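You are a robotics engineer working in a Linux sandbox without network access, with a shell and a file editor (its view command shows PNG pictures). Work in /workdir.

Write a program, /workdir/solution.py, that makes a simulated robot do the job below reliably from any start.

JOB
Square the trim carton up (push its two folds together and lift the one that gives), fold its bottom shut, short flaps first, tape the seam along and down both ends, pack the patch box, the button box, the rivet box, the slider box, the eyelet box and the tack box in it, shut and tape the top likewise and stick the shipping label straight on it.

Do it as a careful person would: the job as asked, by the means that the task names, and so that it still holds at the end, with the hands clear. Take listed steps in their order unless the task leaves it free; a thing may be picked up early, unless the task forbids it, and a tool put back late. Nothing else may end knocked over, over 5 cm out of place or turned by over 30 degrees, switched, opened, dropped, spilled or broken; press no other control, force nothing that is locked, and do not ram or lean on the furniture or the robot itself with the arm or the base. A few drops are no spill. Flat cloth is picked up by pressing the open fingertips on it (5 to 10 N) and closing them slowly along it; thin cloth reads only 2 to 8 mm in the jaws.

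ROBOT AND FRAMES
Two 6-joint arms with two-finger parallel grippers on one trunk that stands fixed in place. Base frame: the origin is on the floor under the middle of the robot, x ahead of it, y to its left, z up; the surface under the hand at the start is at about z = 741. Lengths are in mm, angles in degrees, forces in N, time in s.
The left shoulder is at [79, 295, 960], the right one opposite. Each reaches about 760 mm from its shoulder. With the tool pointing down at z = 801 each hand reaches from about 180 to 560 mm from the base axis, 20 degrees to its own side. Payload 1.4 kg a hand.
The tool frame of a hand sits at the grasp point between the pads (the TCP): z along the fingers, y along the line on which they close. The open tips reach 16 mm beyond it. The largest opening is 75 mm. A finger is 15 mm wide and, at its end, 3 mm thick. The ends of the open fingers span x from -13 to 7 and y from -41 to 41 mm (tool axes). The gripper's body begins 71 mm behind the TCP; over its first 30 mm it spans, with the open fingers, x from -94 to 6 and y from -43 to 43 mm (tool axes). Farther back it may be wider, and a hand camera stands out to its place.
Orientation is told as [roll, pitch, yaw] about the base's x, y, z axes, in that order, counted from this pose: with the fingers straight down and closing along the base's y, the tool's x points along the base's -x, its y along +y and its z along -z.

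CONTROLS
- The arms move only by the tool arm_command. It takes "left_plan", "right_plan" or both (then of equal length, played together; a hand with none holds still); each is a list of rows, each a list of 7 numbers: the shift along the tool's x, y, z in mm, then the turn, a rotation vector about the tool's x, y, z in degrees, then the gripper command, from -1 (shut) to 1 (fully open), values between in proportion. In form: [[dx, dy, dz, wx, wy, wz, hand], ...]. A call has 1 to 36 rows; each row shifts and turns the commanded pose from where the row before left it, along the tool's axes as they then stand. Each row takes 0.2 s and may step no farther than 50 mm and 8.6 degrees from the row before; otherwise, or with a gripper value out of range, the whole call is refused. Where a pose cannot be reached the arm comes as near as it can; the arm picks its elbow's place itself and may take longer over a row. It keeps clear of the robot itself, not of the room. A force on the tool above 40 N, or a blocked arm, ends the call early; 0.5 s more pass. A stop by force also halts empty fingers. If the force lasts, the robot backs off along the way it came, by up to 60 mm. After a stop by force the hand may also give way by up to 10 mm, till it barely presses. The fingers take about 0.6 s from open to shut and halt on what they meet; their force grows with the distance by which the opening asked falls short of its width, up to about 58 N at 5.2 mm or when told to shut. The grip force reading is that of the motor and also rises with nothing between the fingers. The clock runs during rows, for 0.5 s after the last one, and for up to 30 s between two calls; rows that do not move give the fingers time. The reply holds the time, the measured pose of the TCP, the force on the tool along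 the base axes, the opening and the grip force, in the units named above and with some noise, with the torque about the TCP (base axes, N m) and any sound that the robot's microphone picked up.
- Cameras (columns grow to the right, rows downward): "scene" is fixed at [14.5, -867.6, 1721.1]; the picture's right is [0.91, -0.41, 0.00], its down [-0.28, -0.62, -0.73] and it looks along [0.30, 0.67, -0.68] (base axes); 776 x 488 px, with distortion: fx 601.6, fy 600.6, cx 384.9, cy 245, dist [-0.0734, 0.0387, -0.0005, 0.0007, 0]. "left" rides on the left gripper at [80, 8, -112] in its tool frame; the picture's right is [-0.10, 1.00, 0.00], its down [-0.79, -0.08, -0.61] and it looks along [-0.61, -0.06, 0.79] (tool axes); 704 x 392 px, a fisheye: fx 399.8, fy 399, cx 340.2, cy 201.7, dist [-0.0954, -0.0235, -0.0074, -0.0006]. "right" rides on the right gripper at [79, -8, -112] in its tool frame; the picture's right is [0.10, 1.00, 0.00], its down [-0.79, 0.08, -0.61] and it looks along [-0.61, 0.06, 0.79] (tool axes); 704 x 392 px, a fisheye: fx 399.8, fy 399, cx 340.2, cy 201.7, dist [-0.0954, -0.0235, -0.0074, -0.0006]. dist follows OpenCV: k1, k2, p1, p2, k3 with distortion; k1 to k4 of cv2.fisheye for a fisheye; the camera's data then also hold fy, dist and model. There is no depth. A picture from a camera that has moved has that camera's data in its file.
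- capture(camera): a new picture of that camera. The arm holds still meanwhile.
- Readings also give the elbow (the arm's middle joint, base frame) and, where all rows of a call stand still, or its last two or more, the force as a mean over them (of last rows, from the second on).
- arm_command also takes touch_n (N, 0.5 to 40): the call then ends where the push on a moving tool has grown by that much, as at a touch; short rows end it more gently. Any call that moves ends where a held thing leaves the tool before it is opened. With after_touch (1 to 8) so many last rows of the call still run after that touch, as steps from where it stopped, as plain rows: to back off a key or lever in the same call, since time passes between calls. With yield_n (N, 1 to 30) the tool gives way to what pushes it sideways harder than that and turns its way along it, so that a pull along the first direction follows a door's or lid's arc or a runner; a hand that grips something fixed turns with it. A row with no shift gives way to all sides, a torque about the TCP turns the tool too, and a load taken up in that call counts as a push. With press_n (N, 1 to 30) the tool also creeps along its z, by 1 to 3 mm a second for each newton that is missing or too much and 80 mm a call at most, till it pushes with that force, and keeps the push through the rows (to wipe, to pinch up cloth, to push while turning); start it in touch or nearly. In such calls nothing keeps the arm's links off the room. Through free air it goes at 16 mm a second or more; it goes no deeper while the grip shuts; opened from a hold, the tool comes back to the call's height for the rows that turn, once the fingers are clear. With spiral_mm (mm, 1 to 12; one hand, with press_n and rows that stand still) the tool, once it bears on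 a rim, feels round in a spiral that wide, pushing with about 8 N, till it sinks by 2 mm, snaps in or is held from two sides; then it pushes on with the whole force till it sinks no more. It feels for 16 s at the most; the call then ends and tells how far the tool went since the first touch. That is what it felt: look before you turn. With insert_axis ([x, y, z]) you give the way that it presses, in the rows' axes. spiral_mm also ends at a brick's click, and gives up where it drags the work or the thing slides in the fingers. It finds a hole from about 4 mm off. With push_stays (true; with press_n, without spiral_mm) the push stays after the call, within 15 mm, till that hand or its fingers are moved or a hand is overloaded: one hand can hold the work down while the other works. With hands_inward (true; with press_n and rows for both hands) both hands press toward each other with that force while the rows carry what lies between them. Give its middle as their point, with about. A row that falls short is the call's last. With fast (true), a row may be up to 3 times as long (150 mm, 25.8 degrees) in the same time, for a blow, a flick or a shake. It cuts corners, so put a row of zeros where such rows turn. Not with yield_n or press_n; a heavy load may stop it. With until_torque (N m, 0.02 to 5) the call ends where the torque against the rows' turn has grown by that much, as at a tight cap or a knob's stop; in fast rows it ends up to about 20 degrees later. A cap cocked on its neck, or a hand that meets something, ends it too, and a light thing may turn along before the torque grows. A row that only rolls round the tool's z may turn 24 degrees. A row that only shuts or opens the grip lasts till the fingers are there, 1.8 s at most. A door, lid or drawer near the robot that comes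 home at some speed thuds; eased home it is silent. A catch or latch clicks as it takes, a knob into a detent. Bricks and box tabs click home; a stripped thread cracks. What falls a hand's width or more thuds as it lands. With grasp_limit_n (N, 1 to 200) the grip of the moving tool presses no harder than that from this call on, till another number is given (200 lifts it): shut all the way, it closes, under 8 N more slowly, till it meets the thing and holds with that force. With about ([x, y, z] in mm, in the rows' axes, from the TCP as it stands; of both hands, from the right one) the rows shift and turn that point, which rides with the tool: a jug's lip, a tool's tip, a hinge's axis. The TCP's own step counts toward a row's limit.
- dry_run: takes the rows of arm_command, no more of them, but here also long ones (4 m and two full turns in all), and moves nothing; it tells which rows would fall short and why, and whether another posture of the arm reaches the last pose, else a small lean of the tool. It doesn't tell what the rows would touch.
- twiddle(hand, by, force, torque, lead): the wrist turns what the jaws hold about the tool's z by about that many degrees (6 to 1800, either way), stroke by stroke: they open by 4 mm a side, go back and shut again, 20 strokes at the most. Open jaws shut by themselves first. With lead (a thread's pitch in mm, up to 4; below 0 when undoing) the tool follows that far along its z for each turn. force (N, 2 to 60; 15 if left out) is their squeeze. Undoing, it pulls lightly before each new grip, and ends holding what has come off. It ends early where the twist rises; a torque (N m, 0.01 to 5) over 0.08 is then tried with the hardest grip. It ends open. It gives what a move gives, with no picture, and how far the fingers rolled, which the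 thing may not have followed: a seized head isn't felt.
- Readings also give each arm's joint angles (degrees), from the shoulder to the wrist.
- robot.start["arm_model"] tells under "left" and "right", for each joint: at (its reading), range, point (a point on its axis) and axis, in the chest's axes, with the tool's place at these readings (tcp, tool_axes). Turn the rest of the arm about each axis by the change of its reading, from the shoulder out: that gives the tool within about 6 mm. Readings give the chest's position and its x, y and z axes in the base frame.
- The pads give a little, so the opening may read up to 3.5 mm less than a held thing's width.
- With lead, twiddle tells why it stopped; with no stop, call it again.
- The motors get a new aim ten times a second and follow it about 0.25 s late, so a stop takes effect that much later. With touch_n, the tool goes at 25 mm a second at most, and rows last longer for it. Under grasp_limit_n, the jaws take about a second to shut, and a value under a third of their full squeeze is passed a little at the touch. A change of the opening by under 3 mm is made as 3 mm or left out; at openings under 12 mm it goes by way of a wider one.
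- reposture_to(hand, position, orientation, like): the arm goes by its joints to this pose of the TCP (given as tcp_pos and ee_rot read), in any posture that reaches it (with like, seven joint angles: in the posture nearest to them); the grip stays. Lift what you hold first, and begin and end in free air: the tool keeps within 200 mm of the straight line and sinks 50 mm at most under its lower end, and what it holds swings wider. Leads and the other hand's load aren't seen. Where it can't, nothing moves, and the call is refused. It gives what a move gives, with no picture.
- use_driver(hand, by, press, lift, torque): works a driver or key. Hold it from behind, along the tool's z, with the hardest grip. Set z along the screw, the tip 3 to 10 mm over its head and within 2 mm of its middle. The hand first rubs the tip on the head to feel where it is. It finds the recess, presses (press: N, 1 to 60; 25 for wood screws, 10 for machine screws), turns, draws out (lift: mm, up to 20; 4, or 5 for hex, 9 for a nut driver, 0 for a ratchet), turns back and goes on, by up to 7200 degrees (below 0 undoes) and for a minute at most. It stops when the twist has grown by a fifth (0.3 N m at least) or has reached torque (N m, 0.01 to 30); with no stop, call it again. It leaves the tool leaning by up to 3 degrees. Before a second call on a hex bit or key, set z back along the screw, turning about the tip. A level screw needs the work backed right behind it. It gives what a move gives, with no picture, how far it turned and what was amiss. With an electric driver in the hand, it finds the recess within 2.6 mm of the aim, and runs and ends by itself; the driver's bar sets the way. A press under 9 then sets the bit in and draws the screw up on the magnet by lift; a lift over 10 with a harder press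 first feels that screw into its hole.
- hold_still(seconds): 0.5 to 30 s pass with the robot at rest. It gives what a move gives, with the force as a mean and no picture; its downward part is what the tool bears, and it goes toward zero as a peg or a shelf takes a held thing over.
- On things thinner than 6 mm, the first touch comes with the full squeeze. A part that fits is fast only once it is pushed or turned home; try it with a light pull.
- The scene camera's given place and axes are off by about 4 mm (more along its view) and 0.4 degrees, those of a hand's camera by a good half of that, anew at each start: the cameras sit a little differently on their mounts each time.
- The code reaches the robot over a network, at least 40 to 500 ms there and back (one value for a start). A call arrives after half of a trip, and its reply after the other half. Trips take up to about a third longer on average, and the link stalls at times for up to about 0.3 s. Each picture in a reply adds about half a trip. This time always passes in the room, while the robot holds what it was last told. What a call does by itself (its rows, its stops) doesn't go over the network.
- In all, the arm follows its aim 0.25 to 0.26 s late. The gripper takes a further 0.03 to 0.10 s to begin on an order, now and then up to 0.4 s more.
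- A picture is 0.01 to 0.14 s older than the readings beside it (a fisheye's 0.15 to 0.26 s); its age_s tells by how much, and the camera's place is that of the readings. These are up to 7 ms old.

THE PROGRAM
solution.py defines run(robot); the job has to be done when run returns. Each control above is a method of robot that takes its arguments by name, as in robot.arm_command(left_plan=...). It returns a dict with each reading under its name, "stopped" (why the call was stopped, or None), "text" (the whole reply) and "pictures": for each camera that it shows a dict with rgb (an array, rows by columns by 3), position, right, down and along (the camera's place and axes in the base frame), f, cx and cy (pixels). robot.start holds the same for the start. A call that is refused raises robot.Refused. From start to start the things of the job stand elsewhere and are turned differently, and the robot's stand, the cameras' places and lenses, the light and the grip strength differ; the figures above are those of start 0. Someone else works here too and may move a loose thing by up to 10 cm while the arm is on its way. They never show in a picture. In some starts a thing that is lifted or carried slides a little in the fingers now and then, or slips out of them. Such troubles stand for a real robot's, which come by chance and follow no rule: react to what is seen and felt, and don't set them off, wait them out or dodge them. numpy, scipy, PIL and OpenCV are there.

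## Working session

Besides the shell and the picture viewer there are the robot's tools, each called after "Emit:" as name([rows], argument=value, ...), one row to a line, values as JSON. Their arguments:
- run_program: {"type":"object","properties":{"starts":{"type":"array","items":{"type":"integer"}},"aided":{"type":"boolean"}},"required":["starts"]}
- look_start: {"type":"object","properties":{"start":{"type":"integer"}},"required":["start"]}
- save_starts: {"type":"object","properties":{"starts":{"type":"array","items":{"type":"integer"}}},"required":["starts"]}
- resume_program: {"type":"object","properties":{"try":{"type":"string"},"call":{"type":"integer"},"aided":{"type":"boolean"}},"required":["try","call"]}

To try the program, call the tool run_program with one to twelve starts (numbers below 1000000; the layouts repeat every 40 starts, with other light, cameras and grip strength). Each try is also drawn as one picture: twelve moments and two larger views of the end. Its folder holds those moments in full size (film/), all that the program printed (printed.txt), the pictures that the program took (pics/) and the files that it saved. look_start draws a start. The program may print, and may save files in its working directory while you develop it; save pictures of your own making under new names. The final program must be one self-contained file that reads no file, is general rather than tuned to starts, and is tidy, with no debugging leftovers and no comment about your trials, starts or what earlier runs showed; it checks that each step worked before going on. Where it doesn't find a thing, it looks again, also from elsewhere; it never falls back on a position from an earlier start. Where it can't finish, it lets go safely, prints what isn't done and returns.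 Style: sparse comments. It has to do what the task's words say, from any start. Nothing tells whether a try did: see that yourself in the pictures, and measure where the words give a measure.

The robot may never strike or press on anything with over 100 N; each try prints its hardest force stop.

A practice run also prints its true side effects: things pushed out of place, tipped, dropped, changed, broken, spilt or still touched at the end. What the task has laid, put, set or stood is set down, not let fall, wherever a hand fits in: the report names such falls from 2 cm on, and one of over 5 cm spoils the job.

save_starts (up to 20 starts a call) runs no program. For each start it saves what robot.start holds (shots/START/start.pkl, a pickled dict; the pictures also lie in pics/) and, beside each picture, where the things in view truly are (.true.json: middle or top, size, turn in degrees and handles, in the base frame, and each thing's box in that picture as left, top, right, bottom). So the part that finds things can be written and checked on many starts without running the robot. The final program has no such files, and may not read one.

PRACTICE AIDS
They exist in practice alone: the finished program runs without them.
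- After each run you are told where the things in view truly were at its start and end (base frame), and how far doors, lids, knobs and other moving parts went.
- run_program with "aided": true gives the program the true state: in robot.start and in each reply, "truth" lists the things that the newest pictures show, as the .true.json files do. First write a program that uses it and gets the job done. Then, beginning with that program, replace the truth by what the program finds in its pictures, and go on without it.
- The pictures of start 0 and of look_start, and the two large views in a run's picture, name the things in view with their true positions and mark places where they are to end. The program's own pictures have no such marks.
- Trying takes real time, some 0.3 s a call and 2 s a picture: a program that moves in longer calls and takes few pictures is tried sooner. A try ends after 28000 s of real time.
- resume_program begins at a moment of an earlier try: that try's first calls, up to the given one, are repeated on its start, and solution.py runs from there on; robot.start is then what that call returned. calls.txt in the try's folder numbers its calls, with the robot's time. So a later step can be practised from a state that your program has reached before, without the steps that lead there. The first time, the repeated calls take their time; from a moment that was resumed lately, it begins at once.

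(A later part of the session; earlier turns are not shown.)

```bash
cd /workdir && cat src/f_job.py
```

```text
# ---------------------------------------------------------------- the job

# Joint angles, left and right, that show the table from many sides and tell the arms' errors apart.
LOOKS = (((2, -1, 94, 75, 90, 2), (46, 2, 116, 31, 116, 22)), ((6, 29, 59, 77, 79, -35), (39, 29, 78, 53, 109, 11)),
         ((5, 40, 67, 75, 84, -85), (48, 1, 121, 12, 109, -11)), ((-14, 17, 134, -49, 57, -55), (6, 14, 129, 17, 25, 79)),
         ((-15, 16, 112, 63, 37, -49), (8, 35, 83, 46, 52, -64)), ((46, 32, 86, 61, 132, 66), (-16, 29, 123, -42, 33, 80)),
         ((33, 2, 128, 11, 111, 47), (-15, 14, 119, 6, 56, -57)), ((45, 13, 104, 2, 133, -23), (1, 12, 85, 64, 103, 31)),
         ((41, 11, 109, 46, 127, -95), (-34, 8, 84, 75, 89, -3)), ((34, -11, 96, 71, 83, -16), (34, -11, 96, 71, 83, -16)))
SEARCH = ((5, -4, 95, 78, 90, 0), (-25, -4, 95, 78, 90, 0), (34, -11, 96, 71, 83, -16), (5, 25, 65, 80, 90, 0))
WATCH, ASIDE = (V(*LOOKS[-1][0]), V(15, -25, 80, 78, 95, -50)), V(-25, -5, 92, 70, 90, 0)
GUN = "tape gun"

# Angle, radius, lean, jaw gap, torque and slope of the push, as the fingertips follow a flap.
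# A finger only grips while it lies within some 40 degrees of the card, hence the small leans at first.
BRACE = (0, -8, 33, 75)
SHORT_FOLD = ((0, 62, 30, 75, 60, 75), (15, 62, 22, 75, 220, 60), (28, 61, 11, 75, 300, 47), (40, 60, 2, 75, 330, 37), (58, 58, 16, 75, 360, 22),
              (75, 58, 26, 75, 380, 10), (90, 60, 30, 75, 400, 0), (105, 60, 28, 73, 420, 0), (120, 60, 26, 62, 440, 0),
              (135, 60, 24, 50, 400, 0), (146, 60, 20, 40, 260, 0), (158, 60, 12, 28, 140, 0))
LONG_FOLD = ((0, 64, 32, 75, 80, 75), (10, 64, 28, 75, 240, 65), (20, 64, 20, 75, 360, 55), (30, 63, 20, 75, 430, 45), (45, 60, 26, 75, 470, 33),
             (60, 58, 30, 75, 480, 20), (75, 58, 31, 75, 480, 10), (90, 60, 30, 75, 520, 0))

# Across the seam and height of each box's inner lower edge, and its roll while it is set down.
# Two stacks in the middle leave the short flaps room to be bent in.
SLOTS = dict(zip(BOXES, ((-12, 0, 14), (7, 0, 4), (-15, 36, 8), (9, 34, 4), (-16, 66, 5), (10, 64, 4))))


def in_work_area(spot):
    return spot[1] < np.interp(spot[0], (520, 660), (300, 190))


class Job:
    def __init__(self, robot):
        self.arms = Arms(robot)
        self.carton = self.table = self.label = self.gun = self.gun_home = self.gun_held = None
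        self.boxes, self.taken_at = {}, {}
        self.handled, self.loose, self.taped, self.label_tried = None, (), False, False

    # ------------------------------------------------------------ looking

    def survey(self):
        arms, views = self.arms, []
        arms.room.update(unknown=[block((500, 0, 760), (350, 700, 75))], leaflet=[block((760, 0, 860), (140, 400, 140))])
        for left, right in LOOKS:
            arms.travel(left=V(*left), right=V(*right), grip=OPEN, still=2, margin=20)
            views += [arms.picture(s) for s in SIDES]
        arms.correct(fit_errors(arms.nominal, views))
        arms.gain = {s: white_balance([view for view in views if view.side == s]) for s in SIDES}
        for view in views:
            view.gain, (view.p, view.R) = arms.gain[view.side], camera_pose(arms.nominal[view.side], view, arms.error[view.side])
        note("survey", keep=("survey", views))
        self.table = Table(views)
        arms.room["leaflet"] = [find_leaflet(views) or arms.room["leaflet"][0]]
        self.label = self.look_for("label", partial(find_label, table=self.table), "right", views)
        arms.room["feeder"] = [feeder_block(self.label)]
        self.look_for_gun(views)
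        for name in BOXES:
            self.look_for_box(name, views)
        self.expect(self.look_for("carton", find_flat_carton, "right", views))
        del arms.room["unknown"]
        note("found", self, check=views)

    def look_for(self, name, find, first, views=()):
        """Finds a thing in some pictures, or else in more that one hand and then the other takes of the table."""
        views = list(views)
        found = views and find(views)
        for s in (first, OTHER[first]):
            if not found:
                self.park(OTHER[s])
                for joints in SEARCH:
                    self.arms.travel(grip=OPEN, still=2, **{s: V(*joints)})
                    views.append(self.arms.picture(s))
                note("search %s" % name, keep=("search", views, name))
                found = find(views)
        if not found:
            raise Failed("the %s is not to be seen" % name)
        return found

    def expect(self, carton):
        self.carton = carton
        self.arms.room["carton"] = carton.panels()

    def watch(self, looks=1):
        """Looks at the carton from above and takes over where and how it stands."""
        views = []
        for k, joints in enumerate(WATCH):
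            self.arms.travel(grip=OPEN, still=2, left=joints, right=joints)
            views += [self.arms.picture(s) for s in SIDES]
            carton = k + 1 >= looks and fit_carton(views, self.carton, self.loose)
            if carton:
                break
        carton = carton or fit_carton(views, self.carton, self.loose, wide=True)
        note("watch", keep=("carton", views, self.carton, self.loose), found=carton)
        if not carton:
            raise Failed("the carton is not to be seen")
        self.expect(carton)
        return carton

    def park(self, s):
        if np.abs(self.arms.aim(s) - PARK).max() > 5:
            self.arms.travel(**{s: PARK})

    def let_go(self):
        """Puts back what the hands hold, opens them and draws back those that are down among the things."""
        arms = self.arms
        if self.carton:
            self.expect(self.carton)
        for s in sorted(SIDES, key=lambda s: arms.holds[s] is not None):
            if arms.holds[s] is not None:
                with suppress(Failed):
                    arms.go(step=15, **{s: raised(arms.pose(s), 70)})
                with suppress(Failed):
                    arms.travel(speed=0.7, **{s: raised(self.taken_at[s], 45)})
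                    arms.go(step=12, **{s: raised(self.taken_at[s], 2)})
            arms.release(s)
            if arms.clearance({side: arms.aim(side) for side in SIDES}, [s]) < 15 or arms.point(s, TIP)[2] < TABLE + 90:
                arms.go(rows=3, **{s: (*arms.pose(s), max(arms.grip[s], opening(arms.width(s) + 15)))})
                ways = back(arms.pose(s), 55), raised(arms.pose(s), 55)
                arms.go(step=15, **{s: next((way for way in ways if arms.solve(s, *way) is not None), arms.pose(s))})

    def recover(self):
        """After a mishap: frees the hands, and looks again at the carton and at what was being handled."""
        self.let_go()
        if "unknown" in self.arms.room:
            return
        self.watch(2 if self.loose else 1)
        if self.handled == GUN:
            self.look_for_gun()
        elif self.handled:
            self.look_for_box(self.handled)
        self.handled = None

    # ------------------------------------------------------------ squaring and moving the carton

    def squaring_room(self, carton):
        outline = np.array([carton.centre + carton.seam * u + carton.end * v for u in range(-208, 209, 52) for v in (-135, 0, 135)])
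        with self.arms.supposing(OPEN, "carton", "table"):
            near = [b for name in ("feeder", "gun", "leaflet", "boxes") for b in self.arms.room[name]]
            return min(distance(outline, near), *(self.arms.ease(s, Squaring(carton).key_poses(s)) for s in SIDES))

    def centre_flat_carton(self):
        """Drags the flat carton under two fingertips to where both hands get at its folds."""
        arms, carton = self.arms, self.carton
        places = [(x, y) for x in range(400, 309, -15) for y in range(-140, -49, 15) if x == 400 or x - 70 > self.table.near]
        goal = max((carton.rested(place, lying(yaw)) for place in places for yaw in (0, 5, -5)),
                   key=lambda c: min(self.squaring_room(c), 22) - abs(c.yaw) / 2 - abs(c.centre[0] - 400) / 20 - abs(c.centre[1] + 100) / 30)
        note("flat carton from %s %.0f to %s %.0f room %.0f" % (carton.centre, carton.yaw, goal.centre, goal.yaw, self.squaring_room(goal)))
        good = self.squaring_room(carton) > min(14, self.squaring_room(goal) - 3) and carton.centre[0] < 425
        if abs(carton.yaw) < 10 and (good or norm(carton.centre - goal.centre) < 16):
            return
        lag = {s: np.zeros(3) for s in SIDES}
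        with arms.supposing(SHUT, "carton", "table"):
            how = {s: max(itertools.product((0, 35), (0, -12, -24)), key=lambda how, s=s: how[1] / 20 + min(
                15, arms.ease(s, [Squaring(at).on_top(s, *how, h)[0] for at in (carton, goal) for h in (0, 55)]))) for s in SIDES}

        def pressing(at, force, h=8):
            aims = {s: Squaring(at).on_top(s, *how[s], h) for s in SIDES}
            return {s: arms.bend(s, pose, lag[s] - EZ * force, tip) for s, (pose, tip) in aims.items()}

        arms.travel(grip=SHUT, **pressing(carton, 0, 55))
        arms.room["carton"] = []
        arms.go(step=12, **pressing(carton, 8))
        for f in (0.15, 0.35, 0.55, 0.75, 0.9, 1, 1):
            at = carton.rested(carton.centre + (goal.centre - carton.centre) * f, lying(carton.yaw + (goal.yaw - carton.yaw) * f * f))
            arms.go(step=12, **pressing(at, 8))
            lag.update({s: np.clip(0.4 * lag[s] + 0.6 * arms.force(s, TIP), -7, 7) * V(1, 1, 0) for s in SIDES})
            note("drag %.1f lag %s %s" % (f, *lag.values()), self)
        lag.update({s: np.zeros(3) for s in SIDES})
        arms.go(step=12, **pressing(goal, 0, 55))
        self.expect(goal)
        self.watch()

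    def squeeze(self, plan, left, right, push, down=(4, 0), step=8):
        """Both hands push toward each other; returns the height of the right fingertip."""
        arms = self.arms
        arms.go(step=step, **{s: arms.bend(s, pose, plan.right * SIGN[s] * push - EZ * weight, point)
                              for s, (pose, point), weight in zip(SIDES, (left, right), down)})
        note("both %d" % push, self, plan.pivot, plan.right)
        return arms.point("right", right[1])[2]

    def lead(self, plan, angle, right):
        torque = min(700, 100 + 20 * (angle - self.carton.shear))
        push = torque * (LONG + SHORT * cos(angle)) / (2 * LONG * SHORT * sin(angle))
        self.squeeze(plan, plan.left_fold(), right, push, (6, torque / (2 * LONG)))
        plan.butt(self.arms.point("left", TIP))

    def open_up(self):
        """Squeezes the folds of the flat carton till it gives, and leads the right one up and over."""
        arms, plan = self.arms, Squaring(self.carton)
        arms.travel(left=plan.left_fold(14, 45)[0], right=plan.right_fold(20, 45)[0], grip=SHUT, margin=20)
        arms.room["carton"] = []
        self.squeeze(plan, plan.left_fold(12), plan.right_fold(20), 0, (3, 2), 15)
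        plan.butt(arms.point("left", TIP))
        self.squeeze(plan, plan.left_fold(), plan.right_fold(0), 5, (5, 1))
        lifted = self.squeeze(plan, plan.left_fold(), plan.right_fold(0, 34), 8)
        for push in range(12, 33, 4):
            if self.squeeze(plan, plan.left_fold(), plan.right_fold(0, 34), push, step=5) > lifted + 9:
                break
        for row in plan.ARC:
            self.lead(plan, row[0], plan.arc(*row))
        arms.go(left=[plan.left_fold()[0], plan.left_fold(15, 5)[0], plan.left_fold(40, 40)[0]], step=12,
                right=[plan.arc(90, -16, -17)[0], plan.arc(60, 0, -5, 10)[0], plan.arc(55, 0, -5, 50)[0]])
        self.expect(Carton(self.carton.centre, self.carton.R, 55).rested(plan.pivot - plan.right * (LONG - SHORT * cos(55)), self.carton.R))

    def overbend(self):
        """Bends the half-open carton past square, so that it springs back to square."""
        arms, shear, plan = self.arms, self.carton.shear, Squaring(self.carton)
        arms.travel(left=plan.left_fold(14, 45)[0], right=plan.astride(shear, off=22, up=25)[0], grip={"left": SHUT, "right": OPEN}, margin=20)
        arms.room["carton"] = []
        self.squeeze(plan, plan.left_fold(12), plan.astride(shear, off=18), 0, (3, 0), 15)
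        plan.butt(arms.point("left", TIP))
        for angle in [*np.arange(shear, 95, 14), 100, 108]:
            self.lead(plan, angle, plan.astride(angle))

        def press(angle, push, down, off=0, up=0):
            pose, point = plan.astride(angle, plan.PRESSER, off, up)
            return arms.bend("right", pose, -plan.right * push - EZ * down, point)

        arms.go(left=[plan.left_fold(45, 25)[0], plan.left_fold(120, 70)[0]], right=press(110, 2, 6), step=20)
        arms.go(right=[press(angle, 2.5, 10) for angle in (112, 123, 135)], step=8)
        note("over", self, plan.pivot, plan.right)
        arms.go(right=arms.cmd["right"], rows=12)
        arms.go(right=[press(122, 0, 3), press(105, 0, 0, 5, 4), press(90, 0, 0, 15, 15), press(80, 0, 0, 25, 65)], step=12)
        self.expect(Carton(self.carton.centre, self.carton.R, 87).rested(plan.pivot - plan.right * LONG, self.carton.R))

    def square_up(self):
        for _ in range(6):
            if self.carton.shear > 78:
                return
            if self.carton.shear < 30:
                self.centre_flat_carton()
                self.open_up()
            else:
                self.overbend()
            self.watch()
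        raise Failed("the carton does not stay square")

    def clamp(self, axis, place, R):
        """The least room that a carry leaves with the best grips of both hands, and that carry."""
        clamp = Clamp(self.carton, axis, place, R)
        with self.arms.supposing(SHUT, "carton"):
            rooms, clamp.how = zip(*(self.arms.easiest(s, clamp.options(s), 18 if self.carton.R[2, 1] < -0.5 and self.carton.flaps.max() < 45 else 99) for s in SIDES))
        note("clamp %s %s" % (np.round(rooms), clamp.how))
        return min(rooms), clamp

    def carry(self, clamp):
        arms = self.arms

        def poses(stages):
            hands = {s: [(clamp.hand(s, carton, *how, off), force) for carton, off, force in stages] for s, how in zip(SIDES, clamp.how)}
            return {s: [arms.bend(s, pose, (EZ * 0.055 - out) * force, tip) for (pose, out, tip), force in hands[s]] for s in SIDES}

        arms.travel(grip=SHUT, **{s: way[0] for s, way in poses([(clamp.start, 35, 0)]).items()})
        arms.room["carton"] = []
        arms.go(step=10, **poses([(clamp.start, 0, 0), (clamp.start, 0, 10)]))
        for way in (clamp.way[:5], clamp.way[5:]):
            arms.go(step=14, **poses([(carton, 0, 10) for carton in way]))
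            note("carry", self, clamp=clamp)
        arms.go(step=12, **poses([(clamp.way[-1], 0, 0), (clamp.way[-1], 35, 0)]))
        self.expect(self.carton.rested(clamp.way[-1].centre, clamp.way[-1].R))
        self.watch()

    def bring(self, place, R, within=20, askew=6):
        """Carries the carton to a place between both hands; at a steep slant they take it by its long walls."""
        for _ in range(4):
            if self.carton.near(place, R, within, askew):
                return
            room, clamp = self.clamp(0, place, R)
            if room < 8 and self.carton.yaw > 43:
                room, clamp = self.clamp(1, place, R) if R[1, 0] < cos(30) else self.clamp(1, (420, -25), upright(38))
            if room < -4:
                break
            self.carry(clamp)
        raise Failed("the hands cannot carry the carton from where it is")

    def stand_on_its_top(self):
        if self.carton.end[2] < 0.5:
            self.bring((430, -15), lying(0))
        self.bring((380, -10), upright(0), 30, 10)

    def turn_over(self):
        """Two quarter turns away from the robot."""
        self.loose = ()
        if self.carton.end[2] > 0.5:
            self.bring((435, 0), upright(0))
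        if self.carton.end[2] > -0.5:
            self.bring((415, 0), turn(EY, 90) @ upright(0))
        self.bring((380, 15), turn(EY, 180) @ upright(0), 30, 10)
        self.expect(self.carton.other_end())

    def slide(self, place, yaw):
        """Slides the open carton by a long flap; tells whether the hand gets at it."""
        arms, carton = self.arms, self.carton
        way = [carton.rested(carton.centre[:2] * (1 - f) + V(*place) * f, upright(carton.yaw * (1 - f) + yaw * f)) for f in np.linspace(0, 1, 9)]
        with arms.supposing(opening(45), "carton"):
            if abs(carton.flaps[2]) > 12 or arms.ease("left", [back(nip(carton), 75), *map(nip, way)]) < 2:
                return False
        arms.travel(left=back(nip(carton), 75), right=ASIDE, grip=opening(45))
        arms.go(left=nip(carton), step=20)
        arms.jaws("left", SHUT, grasp_limit_n=200)
        arms.room["carton"] = []
        arms.go(left=[nip(c) for c in way[1:]], step=15)
        arms.reach("left", nip(way[-1]), 2, tolerance=4)
        arms.jaws("left", opening(45))
        arms.go(left=back(arms.cmd["left"], 80))
        self.expect(way[-1])
        self.watch()
        return True

    def settle(self, place, yaw, within, askew):
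        """Sees to it that the standing carton is at a place."""
        for _ in range(3):
            if self.carton.near(place, upright(yaw), within, askew) or not self.slide(place, yaw):
                break
        self.bring(place, upright(yaw), within, askew)

    # ------------------------------------------------------------ folding

    def fold(self, flaps, tilts, plan, away):
        """Each hand in turn folds a flap, pushing as much harder as it lags, while the other braces the wall across."""
        arms, carton = self.arms, self.carton
        flaps, tilts = dict(zip(SIDES, flaps)), dict(zip(SIDES, tilts))

        def touch(s, row, off=0):
            return fingertip_on_flap(carton, flaps[s], *row[:4], np.interp(row[0], (45, 90), tilts[s]), off)

        rows, forces = {"left": BRACE, "right": plan[0]}, dict.fromkeys(SIDES, np.zeros(3))
        arms.travel(grip=OPEN, **{s: touch(s, rows[s], 28)[0] for s in SIDES})
        note("at the flaps", self)
        arms.room["carton"] = []
        for other, s in OTHER.items():
            out, extra = carton.hinge(flaps[s])[1], 0.5
            if rows[s] == BRACE:
                arms.go(step=15, **{s: [touch(s, row, 12)[0] for row in (BRACE, plan[0])]})
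            for rows[s] in plan:
                angle, radius, _, _, torque, slope = rows[s]
                normal = -out * cos(angle - 4) - EZ * sin(angle - 4)
                forces[s] = (-out * sin(slope) - EZ * cos(slope)) * torque / (radius * sin(angle + slope)) + normal * extra
                forces[other] = forces[other] * EZ - out * (forces[s] @ out) * (angle < 100)
                aims = {hand: touch(hand, rows[hand]) for hand in SIDES}
                arms.go(step=9, **{hand: arms.bend(hand, pose, forces[hand], tip) for hand, (pose, tip) in aims.items()})
                extra = float(np.clip(extra + 0.75 * (arms.force(s, aims[s][1]) - forces[s]) @ normal, 0, 13 - torque / radius))
                note("fold %d extra %.1f" % (angle, extra), self)
        arms.go(rows=10, **arms.cmd)
        arms.go(step=12, **{s: [touch(s, row)[0] for row in away] for s in SIDES})

    def fold_short_flaps(self):
        self.settle((385, 10), -3, 40, 16)
        self.loose, self.taped = (1, 3), False
        self.fold((1, 3), ((28, 14), (28, 14)), SHORT_FOLD, ((120, 60, 26, 70), (90, 61, 30, 75), (60, 64, 38, 75), (30, 120, 50, 75)))
        self.carton.flaps[[1, 3]] = 95
        self.expect(self.carton)
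        if self.watch(2).flaps[[1, 3]].min() < 83:
            raise Failed("a short flap springs back")

    def taping_place(self):
        """At this slant both arms have room, and the gun passes the label's feeder."""
        return (412, max(-52, footprint(self.arms.room["feeder"])[:, 1].max() + 155)), 52

    def fold_long_flaps(self):
        self.loose = (0, 2)
        self.settle(*self.taping_place(), 14, 3.5)
        self.fold((0, 2), ((42, 39), (12, 3)), LONG_FOLD, ((70, 64, 35, 75), (45, 68, 42, 75), (25, 125, 42, 75)))
        self.carton.flaps[[0, 2]] = 50
        self.expect(self.carton)
        if self.watch(2).flaps[[0, 2]].min() < 40:
            raise Failed("a long flap springs back")
```

```bash
cd /workdir && cat src/h_boxes.py src/i_label.py src/z_run.py
```

```text
    # ------------------------------------------------------------ the boxes

    def mind_boxes(self, but=None):
        self.arms.room["boxes"] = [box for name, box in self.boxes.items() if name != but]

    def look_for_box(self, name, views=()):
        """A box that shows only inside the open carton has fallen in and counts as packed."""
        room, is_open = self.arms.room, self.carton and self.carton.end[2] > 0.5
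        others = room["leaflet"] + room["feeder"] + room["gun"] + ([self.carton.body(), *self.carton.panels()] if is_open else [])

        def find(pictures):
            box = find_box(pictures, name, self.table, others, tipped=not views)
            return box or is_open and len(pictures) > len(SEARCH) and in_carton(pictures, name, self.carton)

        self.boxes.pop(name, None)
        self.mind_boxes()
        box = self.look_for(name, find, "left", views)
        note("%s found" % name, found=box)
        if isinstance(box, tuple):
            self.boxes[name] = box
        self.mind_boxes()

    def see_box(self, s, name, guess, others=()):
        """Takes over where a box lies, from close by, and also some others if they show well."""
        view = self.arms.picture(s)
        box = fit_box(view, name, guess)
        note(name, keep=("box", [view], name, guess), found=box)
        if box is None:
            raise Failed("the %s is not where it was" % name)
        self.boxes[name] = box
        for other in others:
            if showing([view], self.boxes[other][0], faces(box)):
                seen = fit_box(view, other, self.boxes[other], 0.45)
                self.boxes[other] = seen if seen and (seen[2] == self.boxes[other][2]).all() else self.boxes[other]
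                note(other, found=self.boxes[other])
        return box

    def grasp(self, s, name, how):
        """Shuts a hand on a box; returns the box's pose in the hand."""
        arms, box, self.handled = self.arms, self.boxes[name], name
        self.mind_boxes()
        self.park(OTHER[s])
        arms.travel(grip=OPEN, still=2, **{s: back(box_grip(box, *how), 85)})
        for others, ahead in ((self.neighbours([name]), 30), ((), 0)):
            guess, box = box, self.see_box(s, name, box, others)
            self.mind_boxes(name)
            pose = box_grip(box, *how)
            if (box[2] != guess[2]).any() or norm((box[0] - guess[0])[:2]) > 10 + ahead / 2 or arms.ease(s, [pose, back(pose, 30)]) < 0:
                raise Failed("the %s lies otherwise than planned for" % name)
            arms.reach(s, back(pose, ahead), 3 if ahead else 1, 15 + ahead / 6)
        arms.jaws(s, SHUT, grasp_limit_n=14)
        width = arms.jaws(s, SHUT)
        if not -5 < width - 2 * box[2][how[0]] < 3 + abs(how[3]) / 3:
            raise Failed("the %s is not in the fingers" % name)
        centre, R = in_hand(arms.pose(s), box[0], box[1])
        arms.holds[s], self.taken_at[s] = width - abs(how[3]) / 3, pose
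        note("grasped %s %s w %.1f" % (name, how, width))
        return centre * V(1, 0, 1), R

    def pick(self, s, name, how):
        arms, held, half = self.arms, self.grasp(s, name, how), self.boxes[name][2]
        arms.load[s] = np.array([[*held[0] + held[1] @ ((half - 14) * V(i, j, -1)), 16] for i in (1, -1) for j in (1, -1)])
        arms.go(step=20, **{s: raised(arms.cmd[s], 50)})
        return held

    def leave_box(self, s, name, goal):
        arms = self.arms
        arms.release(s)
        arms.jaws(s, OPEN)
        arms.go(**{s: [back(arms.cmd[s], 70)] * 3})
        self.see_box(s, name, goal)
        self.mind_boxes()
        self.handled = None

    def packing_grip(self, box):
        return self.arms.easiest("left", [(how, approach(box_grip(box, *how))) for how in ((1, 1, 0, 0, -10), (1, -1, 0, 0, -10))])

    def lay_flat(self, name):
        """Rolls a box that has tipped over back onto a broad side; tells whether a hand has room for that."""
        arms, box = self.arms, self.boxes[name]
        self.mind_boxes(name)
        for s, flip in itertools.product(SIDES, (1, -1)):
            way, goal = box_roll(box, flip)
            with arms.supposing(OPEN):
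                room = arms.ease(s, [back(way[0], 85), *way, back(way[-1], 70)])
            if room > 5 and self.table.holds(footprint([goal])) and distance(footprint([goal]), arms.room["boxes"] + arms.room["carton"]) > 8:
                self.grasp(s, name, (0, flip, 40, 0))
                way, goal = box_roll(self.boxes[name], flip)
                arms.go(step=10, **{s: way[1:]})
                self.leave_box(s, name, goal)
                return True
        return False

    def plan_shift(self, name, keep_free):
        """The hand, grip and goal that move a box to a free spot, best to one from which it can be packed; or None."""
        arms, box = self.arms, self.boxes[name]
        self.mind_boxes(name)
        others = np.array([b[0][:2] for b in arms.room["boxes"]] + [(0, 0)])
        grips = [(axis, flip, lean, twist) for twist in (0, 15, -15, 30, -30) for lean in (0, 15, 25, 35, 42, 50)
                 for axis in (1, 0) for flip in (1, -1) if axis or not twist or box[2][0] < 30]
        grips.sort(key=lambda how: 2 * (how[0] == 0 and box[2][0] > 30) + (how[2] > 45))
        grid = [V(x, y) for x in range(270, 641, 20) for y in range(100, 561, 20)]
        grid = [p for p in grid if self.table.holds(p + V((1, 1), (1, -1), (-1, 1), (-1, -1)) * 38) and norm(p - box[0][:2]) > 30
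                and distance([V(*p, TABLE + 15)], arms.room["carton"] + arms.room["leaflet"]) > 50]

        def merit(spot):
            return min(np.linalg.norm(others - spot, axis=1).min(), 100) - abs(norm(spot - V(60, 300)) - 370) / 6 - abs(spot[1] - 380) / 20

        for s in SIDES:
            spots = sorted((p for p in grid if (not keep_free(p) if s == "left" else norm(p - V(60, -300)) < 660)), key=merit)[:-40:-2]
            for how in grips:
                if arms.ease(s, approach(box_grip(box, *how)), 5) < 6:
                    continue
                for spot in spots:
                    goals = [box_at(box, spot, yaw) for yaw in range(0, 360, 15)]
                    rooms = [arms.ease(s, approach(box_grip(goal, *how), 70), 7) for goal in goals]
                    ranked = [(min(room, max(self.packing_grip(goal)[0], 7.5)), k) for k, (room, goal) in enumerate(zip(rooms, goals)) if room > 8]
                    if ranked:
                        note("shift %s %s %s from %s to %s room %.0f" % (name, s, how, box[0][:2], spot, max(ranked)[0]))
                        return s, how, goals[max(ranked)[1]]
        return None

    def shift_one(self, names, keep_free):
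        """Moves the first of these boxes that can be moved; tells whether there was one."""
        for name in names:
            with self.arms.supposing(OPEN):
                plan = self.plan_shift(name, keep_free)
            if plan:
                s, how, goal = plan
                pose = holding(self.pick(s, name, how), *goal[:2])
                self.arms.travel(**{s: raised(pose, 50)})
                self.arms.reach(s, raised(pose, -2), step=20)
                self.leave_box(s, name, goal)
                return True
        return False

    def neighbours(self, names):
        return [other for other, box in self.boxes.items() if other not in names
                and min(norm(box[0] - self.boxes[name][0]) for name in names) < 150]

    def clear_work_area(self, must=True):
        for _ in range(14):
            names = sorted((name for name, box in self.boxes.items() if in_work_area(box[0])), key=lambda name: self.boxes[name][0][0])
            if not names or not self.shift_one(names + self.neighbours(names) * must, in_work_area):
                break
        self.mind_boxes()

    def make_room(self):
        self.clear_work_area(must=False)
        self.centre_flat_carton()
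        self.clear_work_area()

    def pack(self, name):
        self.settle((392, 35), -15, 16, 5)
        for _ in range(6):
            if name not in self.boxes:
                return
            self.mind_boxes(name)
            tipped = self.boxes[name][2][2] > BOXES[name][2] / 2
            with self.arms.supposing(OPEN):
                room, how = self.packing_grip(self.boxes[name])
            if room > 6 and not tipped:
                self.put_in(name, self.pick("left", name, how))
            elif not (tipped and self.lay_flat(name) or self.shift_one([name] + self.neighbours([name]), lambda spot: spot[1] < 250)):
                break
        raise Failed("the %s cannot be reached" % name)

    def put_in(self, name, held):
        arms, carton = self.arms, self.carton
        side, height, roll = SLOTS[name]
        half, out = BOXES[name] / 2, np.sign(side)
        floor = V(*carton.centre[:2], TABLE + 4)

        def over_slot(up):
            tilt, R = turn(carton.seam, roll * out), carton.R
            R = R @ rz(180) if holding(held, floor, R)[1][:, 0] @ carton.seam < 0 else R
            return holding(held, floor + EZ * (height + up) + carton.across * side + tilt @ (carton.across * out * half[1] + EZ * half[2]), tilt @ R)

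        way = [(floor + EZ * z - carton.seam * (10 + 100 * tip) + carton.across * 6,
                axes(-EZ - (carton.seam + carton.across * 0.6) * tip, carton.seam)) for z, tip in ((240, 0.25), (160, 0), (85 + height * 0.9, 0))]
        arms.travel(left=way[0])
        arms.go(left=way[1:], step=25)
        arms.reach("left", over_slot(40), 3, tolerance=2)
        arms.reach("left", over_slot(-1))
        arms.release("left")
        arms.jaws("left", opening(2 * half[1] + 7))
        arms.reach("left", back(over_slot(0), 28))
        arms.go(left=way[:0:-1], step=25)
        view = arms.picture("left")
        note("packed", self, keep=("packed", [view], name, carton))
        arms.go(left=way[0])
        if not in_carton([view], name, carton):
            raise Failed("the %s is not in the carton" % name)
        del self.boxes[name]
        self.handled = None
        if not self.boxes:
            self.watch()

    # ------------------------------------------------------------ the label

    def take_label(self):
        """Peels the label off the feeder; returns how far the fingers are turned from its short side."""
        arms = self.arms

        def way(side):
            return [label_grip(self.label, side, 25, off, up) for off, up in ((45, 10), (25, 0), (0, 0), (6, 14), (30, 50))]

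        arms.room["feeder"] = [feeder_block(self.label, 0)]
        arms.jaws("right", opening(28))
        side = arms.easiest("right", [(side, way(side)) for side in (0, 10, 20, -10, 30)], 14)[1]
        if side is None:
            raise Failed("the label is out of reach")
        arms.travel(right=way(side)[0], still=2)
        view = arms.picture("right")
        label = fit_label(view, self.label, feeder=True)
        note("label", keep=("label", [view], self.label), found=label)
        if label is None:
            self.label = self.look_for("label", partial(find_label, table=self.table), "right")
            raise Failed("the label is not where it was")
        self.label = label
        arms.reach("right", way(side)[1], 3)
        arms.reach("right", way(side)[2], 2)
        for grip in (opening(16), opening(10), opening(4)):
            arms.jaws("right", grip)
        arms.jaws("right", SHUT, grasp_limit_n=200)
        arms.go(right=way(side)[3:], step=6)
        arms.room["feeder"] = [feeder_block(self.label)]
        return side

    def label_spot(self):
        """Across a long flap, clear of its edge."""
        carton = self.carton
        return carton.top() + carton.across * 40, np.column_stack([-carton.seam, -carton.across, EZ])

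    def fingertip(self, label, u, v, up, force=0):
        """The command that puts the shut left hand over a point of the label."""
        at = (label[0] + label[1] @ V(u, v, 0) - self.carton.top()) @ self.carton.R
        pose, tip = fingertips_astride(self.carton, at[0], 0, up, -at[1])
        return self.arms.bend("left", pose, -EZ * force, tip)

    def see_label(self):
        spot = self.label_spot()
        self.arms.travel(left=back(self.fingertip(spot, -9, 0, 0), 75), grip=SHUT, still=2)
        view = self.arms.picture("left")
        label = fit_label(view, spot)
        note("label", keep=("label", [view], spot), found=label)
        return label

    def lay_label(self):
        """The right hand lays the label on the carton, and slips out from under it while the left holds it down."""
        self.bring((420, 0), upright(-15))
        arms, spot = self.arms, self.label_spot()
        if self.label_tried and self.see_label():
            return
        side, self.label_tried = self.take_label(), True
        arms.travel(right=label_grip(spot, side, 35, -6, 50))
        arms.reach("right", label_grip(spot, side, 35, -6, 28), 3)
        arms.go(right=[label_grip(spot, side, 35, -5, 14), arms.bend("right", label_grip(spot, side, 35, -2, 3), -EZ * 3, TIP)], step=4)
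        finger = partial(self.fingertip, self.see_label() or spot, -9, 0)
        arms.reach("left", finger(14), 2)
        arms.go(left=[finger(0, 7)] * 3, step=4)
        arms.go(right=(*label_grip(spot, side, 35, -2, 6), opening(6)), rows=4)
        arms.go(right=[label_grip(spot, side, 35, off, up) for off, up in ((12, 7), (30, 10))], step=4)
        arms.go(right=label_grip(spot, side, 35, 60, 60), left=finger(14), step=12)
        arms.go(left=back(finger(0), 75))
        if not self.see_label():
            raise Failed("the label is not on the carton")

    def press_label(self):
        arms, label = self.arms, self.see_label()
        if label:
            finger = partial(self.fingertip, label)
            arms.reach("left", finger(-13, 0, 14), 2)
            for v in (0, 15, 30, -15, -30):
                arms.go(left=[finger(u, v, *how) for u in (-13, 0, 13) for how in ((12,), (0, 6), (0, 6), (12,))], step=9)
            arms.go(left=back(finger(0, 0, 12), 60))
            label = self.see_label()
        self.watch()
        if not label or abs(label[1][:, 0] @ self.carton.across) > sin(10):
            raise Failed("the label does not lie straight on the carton")


def steps(job):
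    def shut(end):
        return [("fold the short %s flaps" % end, job.fold_short_flaps), ("fold the long %s flaps" % end, job.fold_long_flaps),
                ("tape the %s" % end, job.tape)]

    return [("look the table over", job.survey), ("make room for the carton", job.make_room), ("square the carton up", job.square_up),
            ("stand it bottom up", job.stand_on_its_top), ("get the tape gun ready", job.ready_gun), *shut("bottom"),
            ("turn the carton over", job.turn_over), *(("pack the %s" % name, partial(job.pack, name)) for name in BOXES), *shut("top"),
            ("put the tape gun back", job.return_gun), ("lay the label on", job.lay_label), ("press the label down", job.press_label)]


def carry_out(job, step, tries=7):
    """Returns what went wrong last, if the step did not work in the end."""
    trouble = None
    for _ in range(tries):
        try:
            if trouble:
                job.recover()
            step()
            return None
        except (Failed, job.arms.robot.Refused) as error:
            trouble = str(error)
            note("TROUBLE", error=error)
    return trouble


def run(robot):
    job = Job(robot)
    todo = steps(job)
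    for k, (what, step) in enumerate(todo):
        trouble = carry_out(job, step)
        if trouble:
            with suppress(Failed, robot.Refused):
                job.let_go()
                job.arms.travel(left=WATCH[0], right=WATCH[0], grip=OPEN)
            print("Could not %s: %s." % (what, trouble))
            print("Not done: %s." % ", ".join(what for what, _ in todo[k:]))
            return
    print("The carton is packed, taped and labelled.")
```

```bash
cd /workdir && cat tmp/lib.py tmp/ed.py tmp/ts.py tmp/tc.py tmp/tb.py tmp/tg.py; cat allmock.sh report.sh sm.sh lg.sh vw.py; ls runs | tail -15; ls runs/081_start0 | head -30
```

```text
import glob,pickle,json,os,sys
src = "".join(open(f).read() for f in sorted(glob.glob("/workdir/src/*.py")))
exec(src)
np.set_printoptions(suppress=True, linewidth=200, precision=1)
def note(*a,**k): pass
def scene_cam(run, img=None):
    d=glob.glob('/workdir/runs/%s'%run)[0]; j=json.load(open(d+'/pics/000_scene.json'))
    j=j.get('camera',j); j['rgb']=cv2.imread(img or d+'/pics/000_scene.png')[...,::-1].copy(); return Cam(j)
def edges_of(b):
    c,R,h=b; P=[c+R@(h*V(i,j,0)) for i,j in ((1,1),(1,-1),(-1,-1),(-1,1))]; return list(zip(P,P[1:]+P[:1]))
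def draw(cam,img,segs,col=(0,255,255),sc=1):
    for a,b in segs:
        uv=(cam.project(np.linspace(a,b,12))+0.5)*sc-0.5; cv2.polylines(img,[np.round(uv*8).astype(np.int32)],False,col,1,cv2.LINE_AA,3)
    return img
def load(f):
    kind, vs, args = pickle.load(open(f,'rb')); out=[]
    for v in vs:
        c=object.__new__(Cam); c.__dict__.update(v); c.rgb=cv2.imdecode(v['rgb'],1); out.append(c)
    def un(x):
        if isinstance(x,tuple) and len(x)==2 and isinstance(x[0],str) and x[0]=='Carton':
            c=object.__new__(Carton); c.__dict__.update(x[1]); return c
        return x
    return kind,out,[un(x) for x in args]
def save(f,ims,cols=None,gamma=1):
    if not isinstance(ims,list): ims=[ims]
    cols=cols or len(ims)
    ims=[np.dstack([i]*3) if i.ndim==2 else i for i in ims]
    h=max(i.shape[0] for i in ims); w=max(i.shape[1] for i in ims)
    ims=[np.pad(i,((0,h-i.shape[0]+2),(0,w-i.shape[1]+2),(0,0))) for i in ims]
    while len(ims)%cols: ims.append(ims[0]*0)
    m=np.vstack([np.hstack(ims[k:k+cols]) for k in range(0,len(ims),cols)])[:,:,::-1]
    cv2.imwrite(f,(255*(np.clip(m,0,255)/255.)**gamma).astype(np.uint8))
def I(v): return ",".join("%d" % round(x) for x in np.ravel(v))
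def surveys():
    d={}
    for f in sorted(glob.glob('/workdir/runs/*/see_*survey.pkl')): d[int(f.split('/')[-2].split('start')[1])]=f
    return dict(sorted(d.items()))
def seen(views): return {n:t for v in views for n,t in v.truth.items()}
_d=open('/workdir/devlib.py').read()
exec(_d[_d.index('def true_carton'):_d.index('LAYOUT = ')])
def cartons(pat='*'):
    return sorted(glob.glob('/workdir/runs/%s/see_*_carton.pkl'%pat))
def name(f): return f.split('/')[-2].replace('_start',':')+':'+f.split('see_')[1][:3]
def path(n,kind):
    a,b,c=n.split(':'); return '/workdir/runs/%s_start%s/see_%s_%s.pkl'%(a,b,c,kind)
WB=pickle.load(open('/workdir/tmp/wb.pkl','rb')) if os.path.exists('/workdir/tmp/wb.pkl') else {}
_load=load
def load(f):
    k,vs,a=_load(f); st=int(f.split('/')[-2].split('start')[1])
    for v in vs:
        if not hasattr(v,'gain'): v.gain=WOOD/WB.get(st,WB[0])[getattr(v,'side','left')]
        if not hasattr(v,'robot'): v.robot=np.zeros((0,4))
    return k,vs,a
def sub(f,a,b):
    f='/workdir/'+f; s=open(f).read(); assert s.count(a)==1,(f,a,s.count(a)); open(f,'w').write(s.replace(a,b))
def between(f,a,z,b):
    """replace from the start of a up to (not including) z"""
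    f='/workdir/'+f; s=open(f).read(); assert s.count(a)==1,(f,a,s.count(a)); i=s.index(a); j=s.index(z,i+1) if z else len(s); open(f,'w').write(s[:i]+b+s[j:])
import lib
from lib import *
import time, multiprocessing as mp
cv2.setNumThreads(1)
_d=open('/workdir/devlib.py').read(); exec(_d[_d.index('LAYOUT = '):_d.index('class TrueTable')])
def one(sf):
    s,f=sf; _,vs,_=load(f); T=seen(vs); out=[]; N=[]
    lib.note=lambda *a: N.append(' '.join(str(np.round(x,1)) if not isinstance(x,str) else x for x in a).replace('support','').strip())
    def last(): return N.pop() if N else ''
    t0=time.time(); tb=Table(vs); out.append('%d: table near %d left %d (%d) right %d %.0s'%(s,tb.near,tb.left,LAYOUT['edge'][s%20],tb.right,time.time()-t0)); t0=time.time()
    W=sys.argv[1]
    if 'p' in W: find_leaflet(vs); out.append('  %s (%d)%.0s'%(last()+last(),LAYOUT['foot'][s%20],time.time()-t0)); t0=time.time()
    if 'c' in W:
        C=find_flat_carton(vs); K_=C and true_carton(T,C); out.append('  carton %s %s%.0s'%(C and 'at %s %.0f e %s %.1f'%(I(C.centre[:2]),C.yaw,I(C.centre-K_.centre),C.yaw-K_.yaw),last(),time.time()-t0)); t0=time.time()
    if 'l' in W:
        L=find_label(vs,tb); t=T['shipping label']; out.append('  label %s %s%.0s'%(L and 'e %s %.1f'%(I(L[0]-t['centre']),wrap(heading(L[1][:,0])-t['yaw']-90,180)),last(),time.time()-t0)); t0=time.time()
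    if 'g' in W:
        G=find_gun(vs,tb); t=T.get('red tape gun'); out.append('  gun %s %s%.0s'%(G and t and 'e %s %.1f'%(I(G[0]-t['handles'][0]-rz(t['yaw'])@EX*65),wrap(heading(G[1][:,0])-t['yaw'])),last(),time.time()-t0)); t0=time.time()
    if 'b' in W:
        o=''; oth=[feeder_block(find_label(vs,tb))]+gun_blocks(*find_gun(vs,tb))
        for n in BOXES:
            B=find_box(vs,n,tb,oth,False); t=T.get(n); o+=' %s %s %s|'%(n[:3],B and t and '%s %.0f'%(I((B[0]-t['centre'])[:2]),wrap(heading(B[1][:,0])-t['yaw'],180)),last().replace('.','').replace('  ',' '))
        out.append(' '+o+'%.0s'%(time.time()-t0))
    return ' '.join(out[:-1])+'\n'+out[-1]
if __name__=='__main__':
    S=[x for x in surveys().items() if len(sys.argv)<3 or str(x[0]) in sys.argv[2].split(',')]
    print('\n'.join(mp.Pool(2).map(one,S,1)))
from lib import *
import time, multiprocessing as mp
cv2.setNumThreads(1)
def one(f):
    k,vs,(g,)=load(f); T=true_carton(seen(vs),g)
    if T is None: return name(f),None
    fo=() if g.end[2]<.5 else (0,2) if g.flaps[[0,2]].min()>30 else (1,3) if g.flaps[[1,3]].min()>30 else ()
    t=time.time(); C=fit_carton(vs,g,fo); t=time.time()-t
    if C is None: return name(f),'none'
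    return name(f),dict(e=C.centre-T.centre,yaw=C.yaw-T.yaw,sh=C.shear-T.shear,fl=(C.flaps-T.flaps)[:4],sup=C.support,t=t,T=show(T),g=g.centre-T.centre,up=abs(T.end[2])>.5,C=vars(C))
if __name__=='__main__':
    fs=[path(n,'carton') for n in sys.argv[1:]] if ':' in sys.argv[1] else cartons(sys.argv[1])[::int(sys.argv[2])]
    R=mp.Pool(2).map(one,fs,1); pickle.dump(R,open('tc.pkl','wb'))
    ok=[r for n,r in R if isinstance(r,dict)]
    for n,r in R:
        if not isinstance(r,dict): print(n,r); continue
        if ':' in sys.argv[1] or norm(r['e'][:2])>4 or abs(r['yaw'])>1.5 or abs(r['sh'])>4 or r['up'] and np.abs(r['fl']).max()>7: print(n,'e',I(r['e']),'yaw %.1f sh %.0f'%(r['yaw'],r['sh']),'fl',I(r['fl']),'sup',I(V(*r['sup'])*100),r['T'].split('|')[0],'g',I(r['g'][:2]))
    print(len(ok),'t %.1f'%np.mean([r['t'] for r in ok]),'pos',np.percentile([norm(r['e'][:2]) for r in ok],(50,90,99)),'yaw',np.percentile([abs(r['yaw']) for r in ok],(50,90,99)),'sup',I(np.percentile([r['sup'] for r in ok],(0,5,50),axis=0).T*100))
import lib
from lib import *
import time, multiprocessing as mp
cv2.setNumThreads(1)
def one(f):
    k,vs,(n,g)=load(f); t=seen(vs).get(n); S=[]
    def sure(shape,views,*a): S.append(shape.support(views)); return True
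    lib.sure=sure
    t0=time.time(); B=fit_box(vs,n,g)
    if not t: return name(f),n,None,S[0]
    e=(B[0]-t['centre'])
    return name(f),n,dict(e=e,h=I(B[2]*2),yaw=wrap(heading(B[1][:,0])-t['yaw'],180),g=norm((g[0]-t['centre'])[:2]),tilt=t['tilt'],t=time.time()-t0,d=norm(vs[0].p-g[0])),S[0]
if __name__=='__main__':
    fs=[path(n,'box') for n in sys.argv[1:]] if ':' in sys.argv[1] else sorted(glob.glob('/workdir/runs/%s/see_*_box.pkl'%sys.argv[1]))[::int(sys.argv[2])]
    R=mp.Pool(2).map(one,fs,1); pickle.dump(R,open('tb.pkl','wb')); ok=[]
    for nm,n,r,s in R:
        if r is None: print(nm,n,'no truth',I(V(*s)*100)); continue
        bad=norm(r['e'][:2])>4.5 or abs(r['yaw'])>3 or s[0]<.15 or s[1]<.15
        if r['g']<15: ok.append((norm(r['e'][:2]),abs(r['yaw']),*s,r['t'],r['e'][2]))
        if bad or r['g']>15 or ':' in sys.argv[1]: print(nm,n[:3],r['h'],'e',I(r['e']),'yaw %.0f g %.0f tilt %s d %.0f'%(r['yaw'],r['g'],r['tilt'],r['d']),'sup',I(V(*s)*100))
    print(len(ok)); print(np.percentile(ok,(0,1,10,50,90,99),axis=0).round(2)*V(1,1,100,100,100,1,1))
import lib
from lib import *
import time, multiprocessing as mp
cv2.setNumThreads(1)
KIND=sys.argv[1]
def one(f):
    k,vs,(g,*_)=load(f); t=seen(vs).get({'gun':'red tape gun','label':'shipping label'}[KIND]); S=[]
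    def sure(shape,views,*a): S.append(shape.support(views)); return True
    lib.sure=sure
    t0=time.time(); B=fit_gun(vs,g) if KIND=='gun' else fit_label(vs,g,g[0][2]<830)
    if not t: return name(f),None,S[0]
    c=t['handles'][0]+rz(t['yaw'])@EX*65 if KIND=='gun' else V(*t['centre'])
    return name(f),dict(e=(B[0]-c)@B[1],yaw=wrap(heading(B[1][:,0])-t['yaw']-90*(KIND=='label'),180),g=norm((g[0]-c)[:2]),tilt=t.get('tilt'),t=time.time()-t0,d=norm(vs[0].p-g[0]),flip=np.sign(vs[0].R[:,1]@B[1][:,0])),S[0]
if __name__=='__main__':
    fs=[path(n,KIND) for n in sys.argv[2:]] if ':' in sys.argv[2] else sorted(glob.glob('/workdir/runs/%s/see_*_%s.pkl'%(sys.argv[2],KIND)))
    R=mp.Pool(2).map(one,fs,1); ok=[]
    for nm,r,s in R:
        if r is None: print(nm,'no truth',I(V(*s)*100)); continue
        bad=norm(r['e'][:2])>4.5 or abs(r['yaw'])>2.5 or s[0]<.15 or s[1]<.4
        if r['g']<15: ok.append((*r['e'],r['yaw'],*s,r['t'],r['flip']))
        if bad or r['g']>15 or ':' in sys.argv[2] or KIND=='label': print(nm,'e',I(r['e']),'yaw %.1f g %.0f tilt %s d %.0f %d'%(r['yaw'],r['g'],r['tilt'],r['d'],r['flip']),'sup',I(V(*s)*100))
    ok=np.array(ok)
    for fl in (1,-1):
        if (ok[:,-1]==fl).any(): print((ok[:,-1]==fl).sum()); print(np.percentile(ok[ok[:,-1]==fl],(0,10,50,90,100),axis=0).round(2)*V(1,1,1,1,100,100,100,1,1))
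#!/bin/bash
# allmock.sh "starts"
for s in $1; do echo $s; done | xargs -P 2 -I{} sh -c 'V=1 DRY=1 S={} OMP_NUM_THREADS=1 OPENBLAS_NUM_THREADS=1 python3 mk.py t1.py > tmp/mock_{}.txt 2>&1'
#!/bin/bash
for s in $1; do f=tmp/mock_$s.txt; echo "-- $s: $(grep -E 'mock ok|Failed|Error' $f | tail -1) $(grep -E ', in [a-z_]+$' $f | sed 's/.*in //' | tail -n +4 | tr '\n' '>') sh$(grep -c ' shift ' $f) $(grep 'flat carton' $f | sed 's/.*to //') $(grep "clamp \[" $f | sed 's/.*\(\[.*\]\).*/\1/' | tr -d '.\n')"; grep '^!' $f | grep -v -E "${3:-zzz}" | head -${2:-3} | cut -c1-120; done
#!/bin/bash
# sm.sh run [starts]: trouble lines
for d in runs/$1_start${2:-*}; do echo "-- ${d#runs/}: $(grep '^== ' $d/log.txt | tail -1 | cut -c1-60)"; grep -E "STOP|FAILED|SHORT|KEY|lost|search|not seen|WARN" $d/log.txt | grep -v "heard snap$" | grep -v "heard rip, snap$" | sed 's/; the commanded pose.*//; s/(the readings are.*//' | cut -c1-${W:-170} | head -${N:-12}; done
#!/bin/bash
# lg.sh run start from-regex [to-regex]
sed -n "/$3/,/${4:-zzzz}/p" /workdir/runs/$1_start$2/log.txt | sed 's/ fl 0,0,0,0|0,0,0,0//' | cut -c1-${W:-150}
"""vw.py run cols scale [x0,y0,x1,y1 crop for scene] [indices]: montage of the run's pictures"""
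import sys,glob,cv2,numpy as np
d=glob.glob('/workdir/runs/%03d_*'%int(sys.argv[1].split(':')[0]))
d=[x for x in d if ':' not in sys.argv[1] or x.endswith('start'+sys.argv[1].split(':')[1])][0]
cols,sc=int(sys.argv[2]),float(sys.argv[3])
fs=sorted(glob.glob(d+'/pics/*.png'),key=lambda f:int(f.split('/')[-1].split('_')[0]))
crop=eval(sys.argv[4]) if len(sys.argv)>4 else None
if len(sys.argv)>5:
    sel=sys.argv[5]
    fs=[f for f in fs if sel in f] if sel.isalpha() else [fs[i] for i in eval('['+sel+']')]
ims=[]
for f in fs:
    i=cv2.imread(f); s=sc
    if crop and 'scene' in f: i=i[crop[1]:crop[3],crop[0]:crop[2]]
    elif crop: s=sc*(crop[2]-crop[0])/i.shape[1]
    i=cv2.resize((255*(i/255.)**.75).astype(np.uint8),None,fx=s,fy=s,interpolation=cv2.INTER_CUBIC if s>1 else cv2.INTER_AREA)
    cv2.putText(i,f.split('/')[-1][:-4],(4,14),0,0.45,(0,255,255),1); ims.append(i)
h=max(i.shape[0] for i in ims); w=max(i.shape[1] for i in ims)
ims=[np.pad(i,((0,h-i.shape[0]+2),(0,w-i.shape[1]+2),(0,0))) for i in ims]
while len(ims)%cols: ims.append(ims[0]*0)
cv2.imwrite('/workdir/tmp/m.png',np.vstack([np.hstack(ims[k:k+cols]) for k in range(0,len(ims),cols)]))
078_start3
079_start3
080_start18
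081_start0
081_start1
081_start10
081_start13
081_start14
081_start2
081_start3
081_start4
081_start5
081_start6
081_start8
081_start9
calls.txt
film
film.png
log.txt
pics
printed.txt
see_030_survey.pkl
see_033_box.pkl
see_037_box.pkl
see_046_box.pkl
see_048_box.pkl
see_052_box.pkl
see_061_box.pkl
see_063_box.pkl
see_067_box.pkl
see_076_box.pkl
see_078_box.pkl
see_082_box.pkl
see_091_box.pkl
see_104_carton.pkl
see_124_carton.pkl
see_139_carton.pkl
see_147_carton.pkl
see_155_carton.pkl
see_157_gun.pkl
see_163_note.pkl
see_169_gun.pkl
see_200_carton.pkl
see_211_carton.pkl
see_234_carton.pkl
```

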